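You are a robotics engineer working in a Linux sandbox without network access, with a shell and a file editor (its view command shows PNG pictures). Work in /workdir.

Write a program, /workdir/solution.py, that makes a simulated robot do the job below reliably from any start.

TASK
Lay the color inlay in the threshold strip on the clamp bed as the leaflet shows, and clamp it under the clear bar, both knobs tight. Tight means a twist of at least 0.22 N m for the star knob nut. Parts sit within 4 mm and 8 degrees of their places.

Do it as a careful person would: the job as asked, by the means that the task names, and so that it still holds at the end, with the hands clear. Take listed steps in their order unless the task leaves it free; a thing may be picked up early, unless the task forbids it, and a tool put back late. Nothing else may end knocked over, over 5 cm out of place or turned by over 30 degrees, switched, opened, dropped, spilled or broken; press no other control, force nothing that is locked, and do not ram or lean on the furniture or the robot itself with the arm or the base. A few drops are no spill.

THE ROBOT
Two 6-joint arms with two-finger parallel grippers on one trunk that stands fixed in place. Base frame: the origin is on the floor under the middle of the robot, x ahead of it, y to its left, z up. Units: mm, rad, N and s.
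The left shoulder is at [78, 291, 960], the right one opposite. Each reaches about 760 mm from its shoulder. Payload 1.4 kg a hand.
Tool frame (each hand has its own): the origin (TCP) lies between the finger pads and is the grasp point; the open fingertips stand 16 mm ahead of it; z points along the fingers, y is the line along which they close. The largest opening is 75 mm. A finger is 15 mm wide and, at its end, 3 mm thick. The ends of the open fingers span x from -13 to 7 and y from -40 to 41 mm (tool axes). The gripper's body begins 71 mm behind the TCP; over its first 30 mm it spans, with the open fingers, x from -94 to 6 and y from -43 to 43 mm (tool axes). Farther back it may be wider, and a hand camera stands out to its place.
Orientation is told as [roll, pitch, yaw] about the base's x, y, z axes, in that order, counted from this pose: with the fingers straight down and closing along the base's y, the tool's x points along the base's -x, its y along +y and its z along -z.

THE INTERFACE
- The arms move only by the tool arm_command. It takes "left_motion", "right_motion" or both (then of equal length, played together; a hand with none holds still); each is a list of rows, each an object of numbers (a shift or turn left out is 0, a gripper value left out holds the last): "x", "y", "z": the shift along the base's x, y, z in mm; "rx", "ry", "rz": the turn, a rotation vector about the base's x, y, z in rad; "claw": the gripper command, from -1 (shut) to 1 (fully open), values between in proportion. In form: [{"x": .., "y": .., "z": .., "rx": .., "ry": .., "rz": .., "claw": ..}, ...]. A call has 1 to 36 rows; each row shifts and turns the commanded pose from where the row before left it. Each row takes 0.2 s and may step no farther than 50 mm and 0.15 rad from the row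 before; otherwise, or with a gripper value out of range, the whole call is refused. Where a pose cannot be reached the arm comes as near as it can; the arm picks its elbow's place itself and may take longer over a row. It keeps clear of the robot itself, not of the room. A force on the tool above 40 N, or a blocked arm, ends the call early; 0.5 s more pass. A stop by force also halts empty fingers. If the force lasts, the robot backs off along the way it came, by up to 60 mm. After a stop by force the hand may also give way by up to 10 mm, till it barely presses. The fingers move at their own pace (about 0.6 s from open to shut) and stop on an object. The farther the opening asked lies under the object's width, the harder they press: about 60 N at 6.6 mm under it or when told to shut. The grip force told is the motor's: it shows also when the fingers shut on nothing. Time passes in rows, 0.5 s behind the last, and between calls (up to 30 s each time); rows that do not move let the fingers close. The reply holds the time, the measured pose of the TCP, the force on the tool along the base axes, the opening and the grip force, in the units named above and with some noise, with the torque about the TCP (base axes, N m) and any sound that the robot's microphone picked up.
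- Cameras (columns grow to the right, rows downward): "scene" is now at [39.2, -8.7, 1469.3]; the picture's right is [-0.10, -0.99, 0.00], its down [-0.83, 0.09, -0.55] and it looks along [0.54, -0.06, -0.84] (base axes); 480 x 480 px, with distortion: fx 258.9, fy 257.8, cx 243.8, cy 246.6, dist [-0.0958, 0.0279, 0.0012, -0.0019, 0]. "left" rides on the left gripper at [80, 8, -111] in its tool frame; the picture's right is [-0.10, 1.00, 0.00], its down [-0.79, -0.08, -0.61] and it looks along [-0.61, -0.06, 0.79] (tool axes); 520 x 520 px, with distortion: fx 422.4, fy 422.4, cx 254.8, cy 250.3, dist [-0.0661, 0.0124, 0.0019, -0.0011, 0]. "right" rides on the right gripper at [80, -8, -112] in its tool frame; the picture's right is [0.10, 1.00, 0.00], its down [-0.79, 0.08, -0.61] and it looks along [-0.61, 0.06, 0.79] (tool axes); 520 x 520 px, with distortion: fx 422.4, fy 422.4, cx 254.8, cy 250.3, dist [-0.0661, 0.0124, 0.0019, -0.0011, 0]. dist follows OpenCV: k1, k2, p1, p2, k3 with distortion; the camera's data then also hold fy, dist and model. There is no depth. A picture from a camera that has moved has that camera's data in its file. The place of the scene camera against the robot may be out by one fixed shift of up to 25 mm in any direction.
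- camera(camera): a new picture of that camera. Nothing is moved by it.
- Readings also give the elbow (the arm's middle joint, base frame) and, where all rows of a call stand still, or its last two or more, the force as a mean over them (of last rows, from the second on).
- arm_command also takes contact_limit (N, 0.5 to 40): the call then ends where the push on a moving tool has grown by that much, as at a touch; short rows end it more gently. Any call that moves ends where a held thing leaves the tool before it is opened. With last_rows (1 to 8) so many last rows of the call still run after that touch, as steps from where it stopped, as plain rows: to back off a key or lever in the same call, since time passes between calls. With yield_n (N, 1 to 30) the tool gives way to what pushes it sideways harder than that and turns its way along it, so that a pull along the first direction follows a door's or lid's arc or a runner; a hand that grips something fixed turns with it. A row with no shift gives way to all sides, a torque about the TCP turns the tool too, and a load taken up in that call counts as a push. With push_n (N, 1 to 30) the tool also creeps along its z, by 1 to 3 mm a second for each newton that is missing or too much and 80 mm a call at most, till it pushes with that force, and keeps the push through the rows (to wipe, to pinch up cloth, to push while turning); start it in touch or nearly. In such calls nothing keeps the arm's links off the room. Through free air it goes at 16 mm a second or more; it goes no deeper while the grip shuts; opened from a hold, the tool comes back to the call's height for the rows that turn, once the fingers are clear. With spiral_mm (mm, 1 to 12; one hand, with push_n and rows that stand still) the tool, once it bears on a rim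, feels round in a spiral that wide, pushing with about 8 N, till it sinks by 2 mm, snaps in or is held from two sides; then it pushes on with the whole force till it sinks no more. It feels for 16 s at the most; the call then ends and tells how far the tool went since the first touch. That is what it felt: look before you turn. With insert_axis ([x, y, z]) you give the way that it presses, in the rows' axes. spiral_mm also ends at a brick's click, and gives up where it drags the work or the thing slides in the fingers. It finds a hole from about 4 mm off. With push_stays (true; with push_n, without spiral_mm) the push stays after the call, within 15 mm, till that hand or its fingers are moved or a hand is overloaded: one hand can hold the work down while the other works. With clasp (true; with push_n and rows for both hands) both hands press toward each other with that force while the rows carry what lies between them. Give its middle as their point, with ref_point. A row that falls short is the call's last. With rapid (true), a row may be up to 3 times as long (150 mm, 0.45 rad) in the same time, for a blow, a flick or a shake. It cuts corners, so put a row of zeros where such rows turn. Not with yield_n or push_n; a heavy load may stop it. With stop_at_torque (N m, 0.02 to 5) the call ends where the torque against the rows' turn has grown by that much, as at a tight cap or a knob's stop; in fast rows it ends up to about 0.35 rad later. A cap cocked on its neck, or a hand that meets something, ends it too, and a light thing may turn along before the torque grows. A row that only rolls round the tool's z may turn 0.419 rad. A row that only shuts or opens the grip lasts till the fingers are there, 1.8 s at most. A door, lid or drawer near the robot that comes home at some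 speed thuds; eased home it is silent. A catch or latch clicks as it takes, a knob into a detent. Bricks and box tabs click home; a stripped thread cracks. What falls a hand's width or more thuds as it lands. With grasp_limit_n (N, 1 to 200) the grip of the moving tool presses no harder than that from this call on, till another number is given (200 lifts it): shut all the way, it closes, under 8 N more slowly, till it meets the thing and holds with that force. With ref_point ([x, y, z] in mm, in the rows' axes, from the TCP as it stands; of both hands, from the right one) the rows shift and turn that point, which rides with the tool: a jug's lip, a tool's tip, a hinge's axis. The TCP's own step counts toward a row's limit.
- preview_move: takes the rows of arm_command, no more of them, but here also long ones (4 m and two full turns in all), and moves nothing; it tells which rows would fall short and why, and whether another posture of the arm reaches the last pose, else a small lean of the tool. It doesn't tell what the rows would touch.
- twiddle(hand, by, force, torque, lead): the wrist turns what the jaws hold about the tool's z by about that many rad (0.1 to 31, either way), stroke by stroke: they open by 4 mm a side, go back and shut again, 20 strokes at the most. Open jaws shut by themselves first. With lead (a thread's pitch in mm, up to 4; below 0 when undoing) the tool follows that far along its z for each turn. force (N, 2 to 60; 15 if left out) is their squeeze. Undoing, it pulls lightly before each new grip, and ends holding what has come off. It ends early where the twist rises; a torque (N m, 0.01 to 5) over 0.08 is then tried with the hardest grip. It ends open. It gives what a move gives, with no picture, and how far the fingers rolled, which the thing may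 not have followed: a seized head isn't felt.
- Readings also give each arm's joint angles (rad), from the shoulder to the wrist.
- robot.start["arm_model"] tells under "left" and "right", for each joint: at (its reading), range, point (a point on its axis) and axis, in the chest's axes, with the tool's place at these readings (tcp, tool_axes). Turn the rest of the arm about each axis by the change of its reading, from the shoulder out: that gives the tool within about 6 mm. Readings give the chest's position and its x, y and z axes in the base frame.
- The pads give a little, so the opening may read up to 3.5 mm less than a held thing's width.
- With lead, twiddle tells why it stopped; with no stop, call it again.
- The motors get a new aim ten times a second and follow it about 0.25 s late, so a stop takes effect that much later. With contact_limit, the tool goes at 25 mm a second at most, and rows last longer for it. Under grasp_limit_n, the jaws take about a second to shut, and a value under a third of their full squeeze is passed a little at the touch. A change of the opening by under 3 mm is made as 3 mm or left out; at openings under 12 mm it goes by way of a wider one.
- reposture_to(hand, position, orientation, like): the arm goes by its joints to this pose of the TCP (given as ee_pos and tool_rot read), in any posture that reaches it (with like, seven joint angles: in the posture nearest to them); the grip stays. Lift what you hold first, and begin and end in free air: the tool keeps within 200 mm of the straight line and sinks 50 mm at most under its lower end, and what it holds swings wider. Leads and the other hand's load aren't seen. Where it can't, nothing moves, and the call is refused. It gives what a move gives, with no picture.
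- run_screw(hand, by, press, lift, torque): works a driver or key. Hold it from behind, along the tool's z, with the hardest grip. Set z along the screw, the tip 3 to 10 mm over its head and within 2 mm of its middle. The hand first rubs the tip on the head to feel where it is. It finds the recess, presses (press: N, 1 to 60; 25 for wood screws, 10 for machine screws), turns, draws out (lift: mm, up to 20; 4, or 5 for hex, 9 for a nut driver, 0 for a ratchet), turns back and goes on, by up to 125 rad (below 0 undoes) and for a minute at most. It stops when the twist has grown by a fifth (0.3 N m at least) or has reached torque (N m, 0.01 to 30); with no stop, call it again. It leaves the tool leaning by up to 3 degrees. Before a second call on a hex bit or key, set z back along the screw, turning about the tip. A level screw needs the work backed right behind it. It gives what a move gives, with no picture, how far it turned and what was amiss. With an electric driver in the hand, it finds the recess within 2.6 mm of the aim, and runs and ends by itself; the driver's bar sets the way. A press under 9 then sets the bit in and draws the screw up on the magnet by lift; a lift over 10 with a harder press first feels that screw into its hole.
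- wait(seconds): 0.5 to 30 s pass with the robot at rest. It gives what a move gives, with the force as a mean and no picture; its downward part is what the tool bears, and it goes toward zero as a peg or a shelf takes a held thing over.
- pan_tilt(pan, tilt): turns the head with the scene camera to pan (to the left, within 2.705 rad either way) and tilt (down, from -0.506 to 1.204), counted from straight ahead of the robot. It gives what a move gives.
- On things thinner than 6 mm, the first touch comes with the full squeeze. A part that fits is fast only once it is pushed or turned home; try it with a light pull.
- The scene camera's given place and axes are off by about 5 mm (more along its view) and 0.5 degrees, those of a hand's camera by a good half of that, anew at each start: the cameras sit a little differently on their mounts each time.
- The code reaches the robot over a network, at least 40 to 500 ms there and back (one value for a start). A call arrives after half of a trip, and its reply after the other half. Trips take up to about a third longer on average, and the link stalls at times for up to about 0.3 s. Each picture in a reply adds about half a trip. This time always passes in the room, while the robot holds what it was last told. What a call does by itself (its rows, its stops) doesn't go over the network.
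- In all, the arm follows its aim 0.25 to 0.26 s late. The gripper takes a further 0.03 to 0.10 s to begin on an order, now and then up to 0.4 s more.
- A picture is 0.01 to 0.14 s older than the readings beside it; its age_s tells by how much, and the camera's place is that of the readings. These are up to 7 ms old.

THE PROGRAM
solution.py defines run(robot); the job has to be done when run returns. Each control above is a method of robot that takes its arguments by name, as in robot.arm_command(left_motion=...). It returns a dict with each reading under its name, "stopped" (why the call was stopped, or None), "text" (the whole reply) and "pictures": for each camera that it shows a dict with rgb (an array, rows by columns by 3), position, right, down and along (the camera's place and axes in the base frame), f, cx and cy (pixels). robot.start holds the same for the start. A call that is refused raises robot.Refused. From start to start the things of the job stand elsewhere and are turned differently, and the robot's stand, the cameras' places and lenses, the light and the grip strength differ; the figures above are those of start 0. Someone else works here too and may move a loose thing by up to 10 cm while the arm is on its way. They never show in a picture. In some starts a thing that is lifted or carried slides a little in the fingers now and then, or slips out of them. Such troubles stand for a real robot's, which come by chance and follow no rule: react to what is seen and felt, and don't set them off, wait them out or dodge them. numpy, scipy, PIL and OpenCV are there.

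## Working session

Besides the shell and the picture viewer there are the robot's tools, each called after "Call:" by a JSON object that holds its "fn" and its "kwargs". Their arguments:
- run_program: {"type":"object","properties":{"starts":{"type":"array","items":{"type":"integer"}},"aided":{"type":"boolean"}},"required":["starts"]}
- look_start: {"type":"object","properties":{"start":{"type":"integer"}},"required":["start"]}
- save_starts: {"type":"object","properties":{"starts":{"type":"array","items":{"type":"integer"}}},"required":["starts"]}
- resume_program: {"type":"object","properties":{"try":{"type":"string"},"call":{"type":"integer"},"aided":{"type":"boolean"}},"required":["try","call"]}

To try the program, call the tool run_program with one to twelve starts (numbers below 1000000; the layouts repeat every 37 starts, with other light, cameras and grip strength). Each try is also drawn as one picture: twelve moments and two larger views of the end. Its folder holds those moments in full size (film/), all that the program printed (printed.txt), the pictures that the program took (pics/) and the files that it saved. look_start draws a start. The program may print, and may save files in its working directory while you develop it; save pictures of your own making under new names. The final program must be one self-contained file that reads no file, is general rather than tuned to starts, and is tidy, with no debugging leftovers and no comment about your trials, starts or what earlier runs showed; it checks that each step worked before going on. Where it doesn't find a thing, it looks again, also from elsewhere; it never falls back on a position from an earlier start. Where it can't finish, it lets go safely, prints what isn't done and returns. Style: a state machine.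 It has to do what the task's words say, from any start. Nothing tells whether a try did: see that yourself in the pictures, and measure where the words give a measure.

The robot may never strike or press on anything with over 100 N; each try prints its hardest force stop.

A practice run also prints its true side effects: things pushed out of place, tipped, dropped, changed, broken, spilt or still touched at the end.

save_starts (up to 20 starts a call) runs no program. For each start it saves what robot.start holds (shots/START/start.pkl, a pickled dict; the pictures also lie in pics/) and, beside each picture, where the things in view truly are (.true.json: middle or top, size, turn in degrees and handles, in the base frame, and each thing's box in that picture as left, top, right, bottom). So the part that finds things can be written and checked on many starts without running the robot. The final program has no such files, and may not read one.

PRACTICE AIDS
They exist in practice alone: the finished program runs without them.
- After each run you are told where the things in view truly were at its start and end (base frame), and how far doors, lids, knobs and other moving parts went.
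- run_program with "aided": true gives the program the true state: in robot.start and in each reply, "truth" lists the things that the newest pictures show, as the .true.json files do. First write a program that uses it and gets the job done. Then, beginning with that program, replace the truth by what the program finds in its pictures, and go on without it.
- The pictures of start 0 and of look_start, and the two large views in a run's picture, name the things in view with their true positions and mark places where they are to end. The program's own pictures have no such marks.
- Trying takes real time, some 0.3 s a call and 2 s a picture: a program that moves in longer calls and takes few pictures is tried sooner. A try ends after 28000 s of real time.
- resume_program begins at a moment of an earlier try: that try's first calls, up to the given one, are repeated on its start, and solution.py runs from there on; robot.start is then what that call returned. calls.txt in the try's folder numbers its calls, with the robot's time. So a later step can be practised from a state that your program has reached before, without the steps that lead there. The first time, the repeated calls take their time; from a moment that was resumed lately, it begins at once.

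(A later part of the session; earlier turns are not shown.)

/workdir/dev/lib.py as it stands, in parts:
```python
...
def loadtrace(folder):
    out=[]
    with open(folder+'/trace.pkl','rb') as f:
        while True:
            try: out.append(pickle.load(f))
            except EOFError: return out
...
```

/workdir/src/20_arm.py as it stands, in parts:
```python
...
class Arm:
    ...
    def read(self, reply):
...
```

View /workdir/runs/034_start11/film.png

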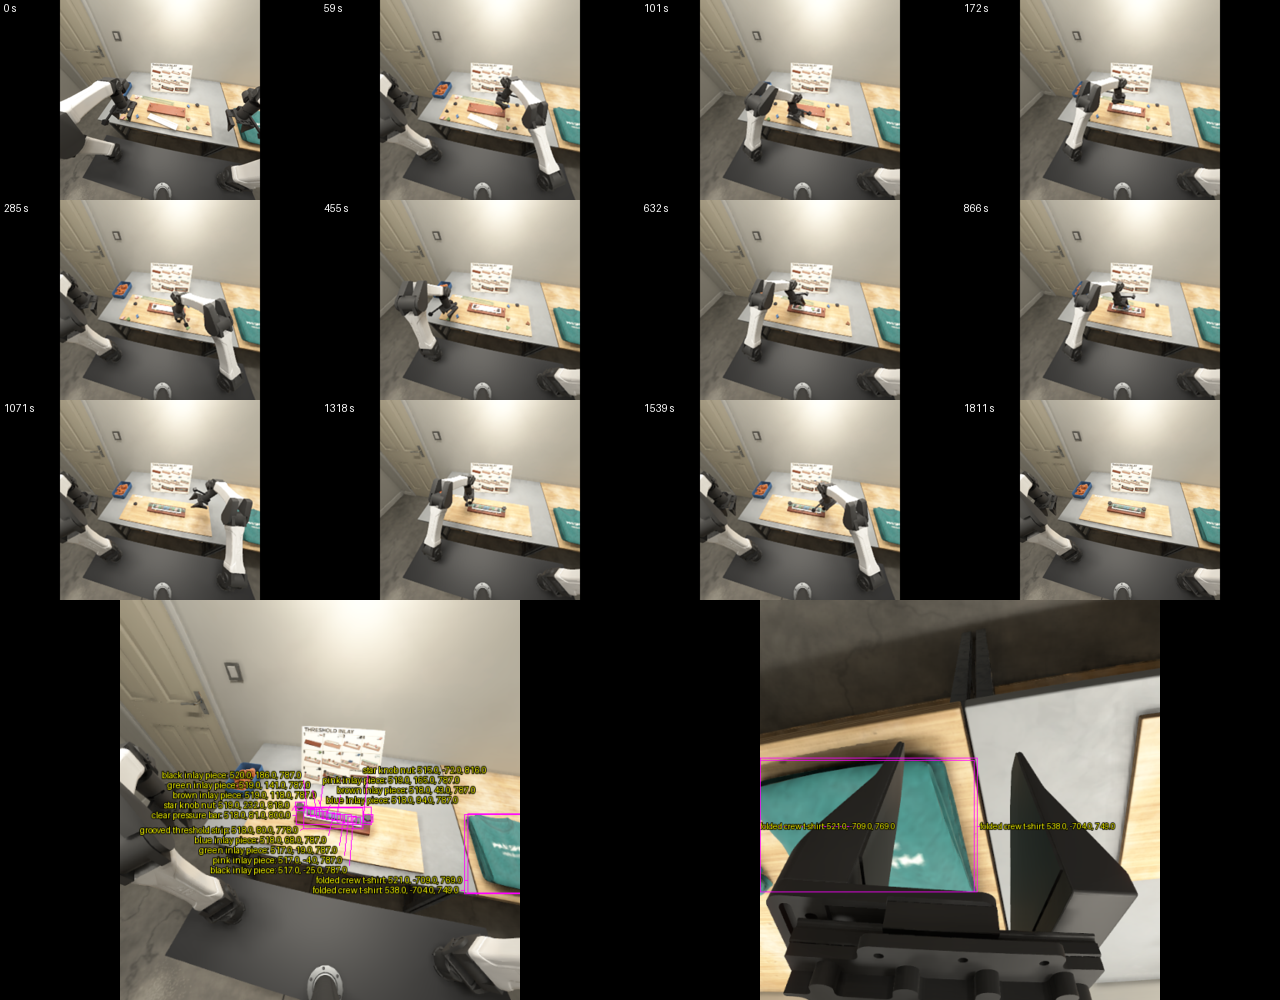

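```bash
cd /workdir && sed -n 20,60p runs/034_start11/dbg.txt | cut -c1-200; head -3 runs/034_start11/calls.txt; sed -n '466,482p' runs/034_start11/calls.txt | cut -c1-260; ls -la --time-style=full-iso runs/034_start11 runs/034_start11/pics | head -40
```

```text
clasp inf
STATE TAKE ('bar', 0) call 466 t=961
plan bar left 2.97 y109 l24 r0 [ 95.9 111.1  24.1] 63.62
look 2 left (0.99, 79) at [ 93.4 108.1  74.1] moved [ 0.1 -0.5  0.4 -0.  -0.  -0.1]
  way 0 1.0 124 0.06 [ 96.3 109.1   0.1] 0.01
plan bar left 3.1 y109 l24 r0 [ 97.3 131.   24.1] 64.28
     move [-0.4 -0.7 -0.8  0.3  0.3  0. ] sag [ -2.6   8.9 -12.2   1.4  -6.5   1.3] [1.3 7.1 1.8 4.3 3.3 3.8]
     move [ 0.2 -0.4  0.1 -0.1  0.   0. ] sag [ -2.9   8.4 -11.4   0.8  -6.1   0.6] [1.3 7.1 2.  4.3 3.3 3.9]
     press [ 1.1 -0.3  2.5 -0.  -0.2 -0.1]
     press [ 1.1 -0.2  2.4 -0.  -0.2  0. ]
  at grip [ 1.9 -0.2  5.1 -0.  -0.2 -0.1]
  closed 0.0 [ 2.5 -1.3  6.4 -0.4 -0.6 -0.3]
     move [-0.2 -0.1 -0.1  0.1  0.2 -0.1] sag [-2.5  5.3 -4.6 -5.2 -5.4  3.4] [1.3 7.7 1.2 3.1 3.3 3.9]
SETBACK the grip on the bar missed
STATE RECOVER ('bar', 0) call 481 t=1000
     move [ 1.1  0.1  3.2  0.1 -0.2  0. ] sag [ -2.5   3.5   6.5 -11.8  -5.5   2.7] [1.3 7.8 1.2 2.6 3.3 3.9]
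STATE CHOOSE ('bar', 0) call 488 t=1009
STATE FIND ('bar', 0) call 488 t=1009
STATE FETCH ('bar', 0) call 488 t=1009
clasp inf
STATE TAKE ('bar', 0) call 488 t=1009
plan bar left 3.1 y109 l24 r0 [ 95.6 111.1  24.1] 63.62
look 3 left (0.98, 80) at [ 94.1 112.5  69.3] moved [-0.  -0.3  0.3 -0.1 -0.  -0. ]
  way 0 1.0 118 0.09 [ 99.8 108.8   0.1] 0.01
plan bar left 2.97 y109 l24 r0 [ 99.1 110.8  24.1] 63.62
     move [-1.9  1.2 -2.7  0.3  0.6 -0.1] sag [ -1.6   2.2   6.3 -15.3  -5.4   3.6] [1.3 6.9 1.2 2.7 3.5 3.9]
     move [-0.   0.4 -1.1 -0.1 -0.1  0.2] sag [ -1.4   3.3   1.4 -10.6  -4.3   2.3] [1.4 7.1 1.2 2.4 3.1 3.8]
     press [ 0.8  0.4  1.5  0.2 -0.3 -0.1]
     press [-1.2  0.5 -1.8  0.1  0.3  0.3]
  at grip [-0.9  0.8 -1.6  0.1  0.2  0.4]
  closed 33.5 [-0.   0.9 -1.6  0.1 -0.1  0.1]
     move [ -5.2   1.8 -10.1   0.7   1.5   0.2] sag [ -0.5  -3.8 -14.  -12.1 -17.    3.3] [1.4 7.1 1.2 2.4 3.1 3.8]
look 4 left (0.99, 74) at [ 93.9 113.   48. ] moved [-0.  -0.7 -0.1 -0.   0.  -0. ]
  held 0.98 49 moved [ 0.4 -0.3 -0.5  0.2  0.2 -0.9] opening 33.5
STATE LAY ('bar', 0) call 499 t=1034
look 5 left (1.0, 93) at [  4.2   3.8 100.2] moved [-0.1 -0.1  0.  -0.  -0.  -0. ]
look 6 right (0.96, 130) at [  10.4 -196.4  152.4] moved [ 0.7 -0.3  0.   0.  -0.2 -0. ]
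  held 0.92 113 moved [ 6.6 -0.   2.9  0.1 -0.4 -0.2] opening 33.5
     move [-0.3 -2.1  0.7  0.2 -0.1 -0.2] sag [ -2.7   0.2 -11.5  -6.  -22.8   0.5] [1.4 7.4 1.4 1.9 3.4 3.8]
look 7 left (1.0, 80) at [-0.5  8.  88.3] moved [-0.3 -0.3 -0.3  0.   0.  -0.1]
look 8 right (0.94, 130) at [  10.4 -196.1  152.4] moved [ 0.6 -0.   0.   0.  -0.1 -0. ]
1 2.6 s arm_command
2 5.1 s arm_command
3 5.2 s camera
466 961.1 s camera
467 976.9 s arm_command
468 978.7 s arm_command
469 978.8 s camera
470 984.0 s arm_command
471 985.4 s arm_command
472 987.4 s arm_command
473 989.0 s arm_command
474 990.2 s arm_command
475 991.4 s arm_command
476 992.5 s arm_command
477 993.7 s arm_command
478 994.9 s arm_command
479 995.9 s arm_command
480 998.5 s arm_command
481 1000.3 s arm_command
482 1001.4 s arm_command
runs/034_start11:
total 24400
drwxr-xr-x  4 agent agent     4096 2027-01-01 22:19:41.038333120 +0000 .
drwxr-xr-x 63 agent agent     4096 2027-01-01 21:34:47.034234657 +0000 ..
-rw-r--r--  1 agent agent    20140 1970-01-01 00:00:00.000000000 +0000 calls.txt
-rw-r--r--  1 agent agent    16267 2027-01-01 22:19:04.946717138 +0000 dbg.txt
drwxr-xr-x  2 agent agent     4096 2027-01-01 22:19:40.910333116 +0000 film
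-rw-r--r--  1 agent agent  1029864 1970-01-01 00:00:00.000000000 +0000 film.png
drwxr-xr-x  2 agent agent     4096 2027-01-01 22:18:38.559356810 +0000 pics
-rw-r--r--  1 agent agent       31 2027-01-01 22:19:08.470331930 +0000 printed.txt
-rw-r--r--  1 agent agent  2129547 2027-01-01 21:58:42.614287126 +0000 snaps.pkl
-rw-r--r--  1 agent agent   217845 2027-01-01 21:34:47.040305461 +0000 solution.py
-rw-r--r--  1 agent agent   368379 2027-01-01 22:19:08.470331930 +0000 trace.pkl
-rw-r--r--  1 agent agent 21160785 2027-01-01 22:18:38.686330841 +0000 views.pkl

runs/034_start11/pics:
total 9920
drwxr-xr-x 2 agent agent   4096 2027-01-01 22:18:38.559356810 +0000 .
drwxr-xr-x 4 agent agent   4096 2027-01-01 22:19:41.038333120 +0000 ..
-rw-r--r-- 1 agent agent    273 1970-01-01 00:00:00.000000000 +0000 512_left.json
-rw-r--r-- 1 agent agent 341482 1970-01-01 00:00:00.000000000 +0000 512_left.png
-rw-r--r-- 1 agent agent    273 1970-01-01 00:00:00.000000000 +0000 513_left.json
-rw-r--r-- 1 agent agent 341928 1970-01-01 00:00:00.000000000 +0000 513_left.png
-rw-r--r-- 1 agent agent    278 1970-01-01 00:00:00.000000000 +0000 514_right.json
-rw-r--r-- 1 agent agent 366544 1970-01-01 00:00:00.000000000 +0000 514_right.png
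-rw-r--r-- 1 agent agent    273 1970-01-01 00:00:00.000000000 +0000 516_left.json
-rw-r--r-- 1 agent agent 352971 1970-01-01 00:00:00.000000000 +0000 516_left.png
-rw-r--r-- 1 agent agent    274 1970-01-01 00:00:00.000000000 +0000 519_left.json
-rw-r--r-- 1 agent agent 362198 1970-01-01 00:00:00.000000000 +0000 519_left.png
-rw-r--r-- 1 agent agent    277 1970-01-01 00:00:00.000000000 +0000 522_left.json
-rw-r--r-- 1 agent agent 338720 1970-01-01 00:00:00.000000000 +0000 522_left.png
-rw-r--r-- 1 agent agent    277 1970-01-01 00:00:00.000000000 +0000 544_left.json
-rw-r--r-- 1 agent agent 337052 1970-01-01 00:00:00.000000000 +0000 544_left.png
-rw-r--r-- 1 agent agent    278 1970-01-01 00:00:00.000000000 +0000 553_left.json
-rw-r--r-- 1 agent agent 333462 1970-01-01 00:00:00.000000000 +0000 553_left.png
-rw-r--r-- 1 agent agent    272 1970-01-01 00:00:00.000000000 +0000 556_left.json
-rw-r--r-- 1 agent agent 328344 1970-01-01 00:00:00.000000000 +0000 556_left.png
-rw-r--r-- 1 agent agent    273 1970-01-01 00:00:00.000000000 +0000 557_right.json
-rw-r--r-- 1 agent agent 367768 1970-01-01 00:00:00.000000000 +0000 557_right.png
-rw-r--r-- 1 agent agent    272 1970-01-01 00:00:00.000000000 +0000 559_left.json
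```

```bash
cd /workdir && cat > /tmp/t2.py <<'EOF'
exec(open('/workdir/dev/lib.py').read())
tr=loadtrace('runs/034_start11')
for d in tr:
    if d['name']=='left' and 465<=d['call']<=500:
        print(d['call'], 'q',np.round(d['q'],2),'lag',(d['aim']-d['q'])*1000,'sag',d['sag']*1000,'drag',d['drag']*1000,'F',d['F'],d['tool'][:3,3],d['opening'])
EOF
python3 - <<'EOF'
import numpy as np
exec(open('/tmp/t2.py').read().replace("np.round(d['q'],2)","' '.join('%.2f'%x for x in d['q'])"))
EOF
```

```text
465 q 0.58 1.03 0.64 1.26 1.70 0.55 lag [  0.6  14.9 -13.8   9.1  -1.2   6.8] sag [ -1.1  18.2 -18.7   7.8   0.1  -0.5] drag [ 1.2  7.9 -2.7 -2.5  3.2  3.4] F [-1.8  1.4 -0.6] [-29.7 -58.9 134.8] 75.0
467 q 0.02 1.11 0.83 1.04 1.18 1.93 lag [-10.   38.9  -9.8  -4.3 -15.8  19.8] sag [ -0.8  10.9 -13.5  10.4  -3.    2.1] drag [-1.2  7.1  2.6 -4.2 -3.2  3.7] F [-6.7 -0.6 -0.2] [ 95.6 105.2  85.3] 75.0
468 q 0.02 1.13 0.84 1.04 1.17 1.94 lag [ -2.3  18.  -13.8   0.7  -6.7   6.1] sag [ -0.8  10.9 -13.5  10.4  -3.    2.1] drag [-1.2  7.1  2.6 -4.2 -3.2  3.7] F [-0.5  0.4  0.1] [ 94.3 108.5  74. ] 75.0
470 q -0.03 1.21 0.82 1.00 1.17 1.91 lag [ -5.   14.6 -11.8  -5.9 -11.9  -3.2] sag [ -1.1  10.9 -16.    5.5  -3.5   2.4] drag [-1.2  7.1 -2.5 -4.3 -3.2 -3.7] F [-1.2  0.4  0.8] [ 96.8 130.3  40.3] 63.9
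471 q -0.03 1.22 0.83 0.98 1.16 1.91 lag [-4.5 14.9 -8.5 -4.2 -8.9 -4.2] sag [ -2.6   8.9 -12.2   1.4  -6.5   1.3] drag [-1.3  7.1  1.8 -4.3 -3.3 -3.8] F [-0.9 -1.   0.1] [ 97.4 130.6  35.1] 63.9
472 q -0.03 1.23 0.83 0.96 1.16 1.90 lag [-3.7 16.5 -2.1 -8.2 -3.9 -1.9] sag [ -2.9   8.4 -11.4   0.8  -6.1   0.6] drag [-0.6  7.1  2.  -4.3  1.9 -3.9] F [0.3 0.7 0.6] [ 98.4 130.7  26.6] 63.9
473 q -0.03 1.23 0.84 0.95 1.16 1.91 lag [-3.5 14.8 -5.7 -5.6 -4.4  0.5] sag [ -2.9   8.4 -11.4   0.8  -6.1   0.6] drag [-0.5  3.7  2.  -4.3  1.6  0.6] F [-0.1  0.   0.2] [ 98.3 130.8  26.5] 63.9
474 q -0.03 1.23 0.82 0.97 1.16 1.90 lag [ -2.8   5.2   6.2 -14.4  -5.8   2.9] sag [ -2.9   8.4 -11.4   0.8  -6.1   0.6] drag [ 0.1 -2.8 -2.   2.  -0.   0.7] F [ 0.2  0.2 -0.2] [ 99.1 130.8  29.2] 63.9
475 q -0.03 1.23 0.82 0.96 1.15 1.90 lag [-3.1  7.1  3.8 -8.7  2.   5.2] sag [ -2.9   8.4 -11.4   0.8  -6.1   0.6] drag [0. 0. 0. 0. 0. 0.] F [ 0.7 -0.9  0.9] [ 99.8 129.7  30.5] 0.0
476 q -0.03 1.23 0.82 0.96 1.15 1.90 lag [-3.1  7.8  2.5 -8.1  2.   5.2] sag [ -2.9   8.4 -11.4   0.8  -6.1   0.6] drag [0. 0. 0. 0. 0. 0.] F [ 0.4 -0.6  0.3] [ 99.7 129.7  30.5] 0.0
477 q -0.03 1.23 0.82 0.96 1.15 1.90 lag [ -1.2   9.7 -12.    0.4  -4.1   5.7] sag [ -2.9   8.4 -11.4   0.8  -6.1   0.6] drag [ 0.2  0.6 -2.   4.3 -3.3 -3.9] F [-1.6  1.  -0.1] [ 99.6 130.2  31.2] 0.0
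478 q -0.03 1.23 0.82 0.96 1.15 1.90 lag [  0.5   8.5 -11.5  -2.   -3.1   4.9] sag [ -2.9   8.4 -11.4   0.8  -6.1   0.6] drag [0. 0. 0. 0. 0. 0.] F [-7.2 -0.6  1.3] [ 99.2 131.   30.7] 64.8
479 q -0.03 1.23 0.82 0.96 1.15 1.90 lag [ -0.7  10.9 -12.4  -0.3  -4.1   3.4] sag [ -2.9   8.4 -11.4   0.8  -6.1   0.6] drag [0. 0. 0. 0. 0. 0.] F [-1.9 -0.1  0.4] [ 99.7 130.9  31.6] 64.8
480 q -0.03 1.18 0.76 1.08 1.15 1.90 lag [-3.5 -4.  -1.5 -5.4 -6.9  2.7] sag [ -2.9   8.4 -11.4   0.8  -6.1   0.6] drag [-1.3 -7.1 -2.   4.3 -1.9 -2.5] F [ 0.8 -0.4 -0.2] [ 99.2 130.7  71.6] 64.8
481 q -0.03 1.18 0.76 1.08 1.15 1.90 lag [-2.2 -4.8 -1.5 -6.4 -6.4  2.7] sag [-2.5  5.3 -4.6 -5.2 -5.4  3.4] drag [-1.3 -7.7 -1.2  3.1 -2.  -2.5] F [-0.4 -0.5 -0.5] [ 99.  131.   71.2] 74.7
482 q -0.03 1.18 0.76 1.08 1.15 1.90 lag [-2.2 -4.8 -1.5 -6.4 -6.4  2.7] sag [-2.5  5.3 -4.6 -5.2 -5.4  3.4] drag [-1.3 -7.7 -1.2  3.1 -2.  -2.5] F [ 0.7  0.  -0.4] [ 99.  131.   71.2] 74.7
483 q -0.03 1.18 0.75 1.09 1.15 1.90 lag [-2.2  4.5  3.2 -9.6 -4.1  2.5] sag [-2.5  5.3 -4.6 -5.2 -5.4  3.4] drag [-1.3  2.5 -1.2  3.1 -1.  -1.9] F [ 1.3 -0.5  0.5] [ 99.9 130.9  73. ] 74.7
484 q -0.03 1.18 0.75 1.09 1.15 1.90 lag [-2.2  4.5  3.2 -9.6 -4.1  2.5] sag [-2.5  5.3 -4.6 -5.2 -5.4  3.4] drag [0. 0. 0. 0. 0. 0.] F [ 0.9  0.1 -0.8] [ 99.9 130.9  73. ] 74.7
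485 q -0.03 1.18 0.75 1.09 1.15 1.90 lag [-2.   4.4  3.4 -9.8 -4.1  2.7] sag [-2.5  5.3 -4.6 -5.2 -5.4  3.4] drag [0. 0. 0. 0. 0. 0.] F [ 0.1  0.5 -0.5] [ 99.9 130.9  73. ] 74.7
486 q -0.03 1.17 0.61 1.24 1.15 1.90 lag [ -2.8  -5.5  13.2 -13.5  -6.8   3.2] sag [-2.5  5.3 -4.6 -5.2 -5.4  3.4] drag [-0.3 -7.7 -1.2  3.1 -1.3  0.8] F [ 0.3  0.8 -1. ] [100.9 131.  116.2] 74.7
487 q -0.03 1.17 0.61 1.24 1.15 1.90 lag [ -2.8  -5.5  13.2 -13.5  -6.8   3.2] sag [ -2.5   3.5   6.5 -11.8  -5.5   2.7] drag [-0.3 -7.8 -1.2  2.6 -1.3  0.8] F [-1.2 -0.3  0.2] [100.9 131.  116.2] 74.7
489 q 0.01 1.15 0.82 1.04 1.16 1.94 lag [ -0.8  -0.2   1.9 -10.2   1.5   4.3] sag [ -2.5   3.5   6.5 -11.8  -5.5   2.7] drag [ 1.3 -7.8  1.2 -2.6  3.3  3.9] F [ 1.9  0.2 -0.3] [ 94.2 112.4  69.3] 74.7
491 q 0.01 1.22 0.81 0.99 1.17 1.94 lag [  0.2   6.6   8.3 -23.2  -3.8   9.3] sag [-2.2  6.   3.  -9.3 -3.3  1.3] drag [ 1.3  7.7 -0.7 -2.2  3.7  3.7] F [-1.9 -0.3  0.1] [ 97.3 112.   38.4] 63.5
492 q 0.01 1.22 0.84 0.95 1.16 1.95 lag [ 0.3 11.7 -3.9 -7.2 -6.4  4.6] sag [ -1.6   2.2   6.3 -15.3  -5.4   3.6] drag [ 1.3  6.9  1.2 -2.7 -3.5  3.9] F [1.2 0.4 0.3] [ 99.1 111.2  34. ] 63.5
493 q 0.01 1.23 0.83 0.94 1.17 1.94 lag [ -0.4  13.2   1.  -12.   -4.1   2.1] sag [ -1.4   3.3   1.4 -10.6  -4.3   2.3] drag [ 1.4  7.1  1.2 -2.4  3.1 -3.8] F [-0.2 -0.1 -0.3] [ 99.9 111.2  25.6] 63.5
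494 q 0.01 1.23 0.85 0.93 1.17 1.95 lag [ -1.   13.2 -10.   -3.5  -9.3   0.5] sag [ -1.4   3.3   1.4 -10.6  -4.3   2.3] drag [ 0.7  7.1  1.2  1.1 -2.9  3.5] F [-3.1  1.2 -0.6] [ 98.  111.3  22.3] 63.5
495 q 0.01 1.23 0.85 0.93 1.17 1.95 lag [-0.7  5.6 -2.1 -7.2 -5.1  1.2] sag [ -1.4   3.3   1.4 -10.6  -4.3   2.3] drag [ 0.3 -2.8  1.2 -2.4  2.2  3.8] F [-0.4  0.7  0.1] [ 98.2 111.6  22.5] 63.5
496 q 0.01 1.24 0.84 0.93 1.17 1.95 lag [ 0.5  0.9  6.4 -8.7 -4.   7.8] sag [ -1.4   3.3   1.4 -10.6  -4.3   2.3] drag [0. 0. 0. 0. 0. 0.] F [-0.8  0.6  0.1] [ 99.1 111.7  22.5] 33.5
497 q 0.01 1.24 0.84 0.93 1.17 1.95 lag [ 0.5  0.9  6.4 -8.7 -4.   7.8] sag [ -1.4   3.3   1.4 -10.6  -4.3   2.3] drag [0. 0. 0. 0. 0. 0.] F [-1.1  0.  -0.3] [ 99.1 111.7  22.5] 33.5
498 q 0.01 1.19 0.82 1.02 1.18 1.95 lag [ -1.8 -11.  -15.5  -9.7 -17.6  -0.5] sag [ -1.4   3.3   1.4 -10.6  -4.3   2.3] drag [-1.4 -7.1 -1.2  2.4 -0.4 -3.8] F [ 0.7  0.  -1.5] [ 93.9 113.5  48.4] 33.5
500 q 0.23 0.89 1.19 0.96 1.16 1.81 lag [ -1.2   8.4 -11.1  -5.5 -25.3  -2.7] sag [ -0.5  -3.8 -14.  -12.1 -17.    3.3] drag [ 1.4  7.1  1.2 -2.4 -3.1 -3.8] F [-0.5  0.3 -1.1] [  4.1   3.4 100.1] 33.5
```

```bash
cd /workdir && for d in runs/0{0[5-9],1[0-2],2[5-9],3}*; do echo $d $(stat -c %y $d/solution.py | cut -c12-19) $(stat -c %y $d/dbg.txt 2>/dev/null | cut -c12-19) $(tail -1 $d/calls.txt); done; nproc; free -g
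```

```text
runs/005_start3 09:40:02 3 2.9 s camera
runs/005_start4 09:40:02 3 3.7 s camera
runs/005_start8 09:40:02 3 3.5 s camera
runs/006_start3 09:40:38 219 286.1 s arm_command
runs/006_start4 09:40:38 219 261.6 s arm_command
runs/007_start3 09:54:10 09:56:57 154 223.5 s arm_command
runs/008_start0 10:28:25 10:28:54 19 39.6 s camera
runs/008_start4 10:28:24 10:28:52 19 37.6 s camera
runs/009_start0 10:30:00 10:30:58 36 77.7 s camera
runs/009_start12 10:30:14 10:31:12 36 74.7 s camera
runs/009_start14 10:30:27 10:31:22 36 70.1 s camera
runs/009_start17 10:30:00 10:30:57 36 73.7 s camera
runs/009_start18 10:30:13 10:31:08 36 71.5 s camera
runs/009_start2 10:30:14 10:31:12 36 74.3 s camera
runs/009_start5 10:30:13 10:31:13 36 81.4 s camera
runs/009_start6 10:30:00 10:30:57 36 75.6 s camera
runs/009_start7 10:30:27 10:31:22 36 73.3 s camera
runs/009_start9 10:30:00 10:30:57 36 75.8 s camera
runs/010_start14 10:32:52 10:35:09 107 193.1 s camera
runs/010_start5 10:32:52 10:35:23 107 229.7 s camera
runs/011_start5 10:38:30 10:39:33 59 81.1 s camera
runs/012_start17 11:42:05 11:48:47 226 541.1 s camera
runs/025_start5 18:00:24 18:26:48 939 2190.3 s arm_command
runs/026_start5 18:42:01 19:07:09 914 2186.4 s arm_command
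runs/027_start2 19:44:38 19:49:02 121 281.6 s camera
runs/027_start7 19:44:38 19:49:29 116 305.0 s arm_command
runs/028_start0 19:53:03 19:58:38 120 306.8 s arm_command
runs/028_start10 19:53:03 20:00:44 213 477.0 s camera
runs/028_start12 19:53:02 19:59:06 156 333.3 s camera
runs/028_start9 19:53:02 19:58:47 173 349.3 s arm_command
runs/029_start0 20:09:18 20:13:28 135 357.8 s camera
runs/030_start0 20:14:50 20:16:19 121 260.1 s arm_command
runs/031_start0 20:28:59 20:38:58 190 476.6 s camera
runs/031_start10 20:28:59 20:41:04 220 613.9 s camera
runs/032_start12 20:42:56 20:48:54 143 339.3 s camera
runs/032_start9 20:42:56 20:48:50 141 351.0 s camera
runs/033_start1 20:52:32 21:12:30 500 1029.8 s arm_command
runs/033_start11 20:52:32 21:24:10 916 1953.6 s arm_command
runs/034_start11 21:34:47 22:19:04 853 1810.6 s arm_command
2
               total        used        free      shared  buff/cache   available
Mem:               3           0           3           0           0           3
Swap:              0           0           0
```

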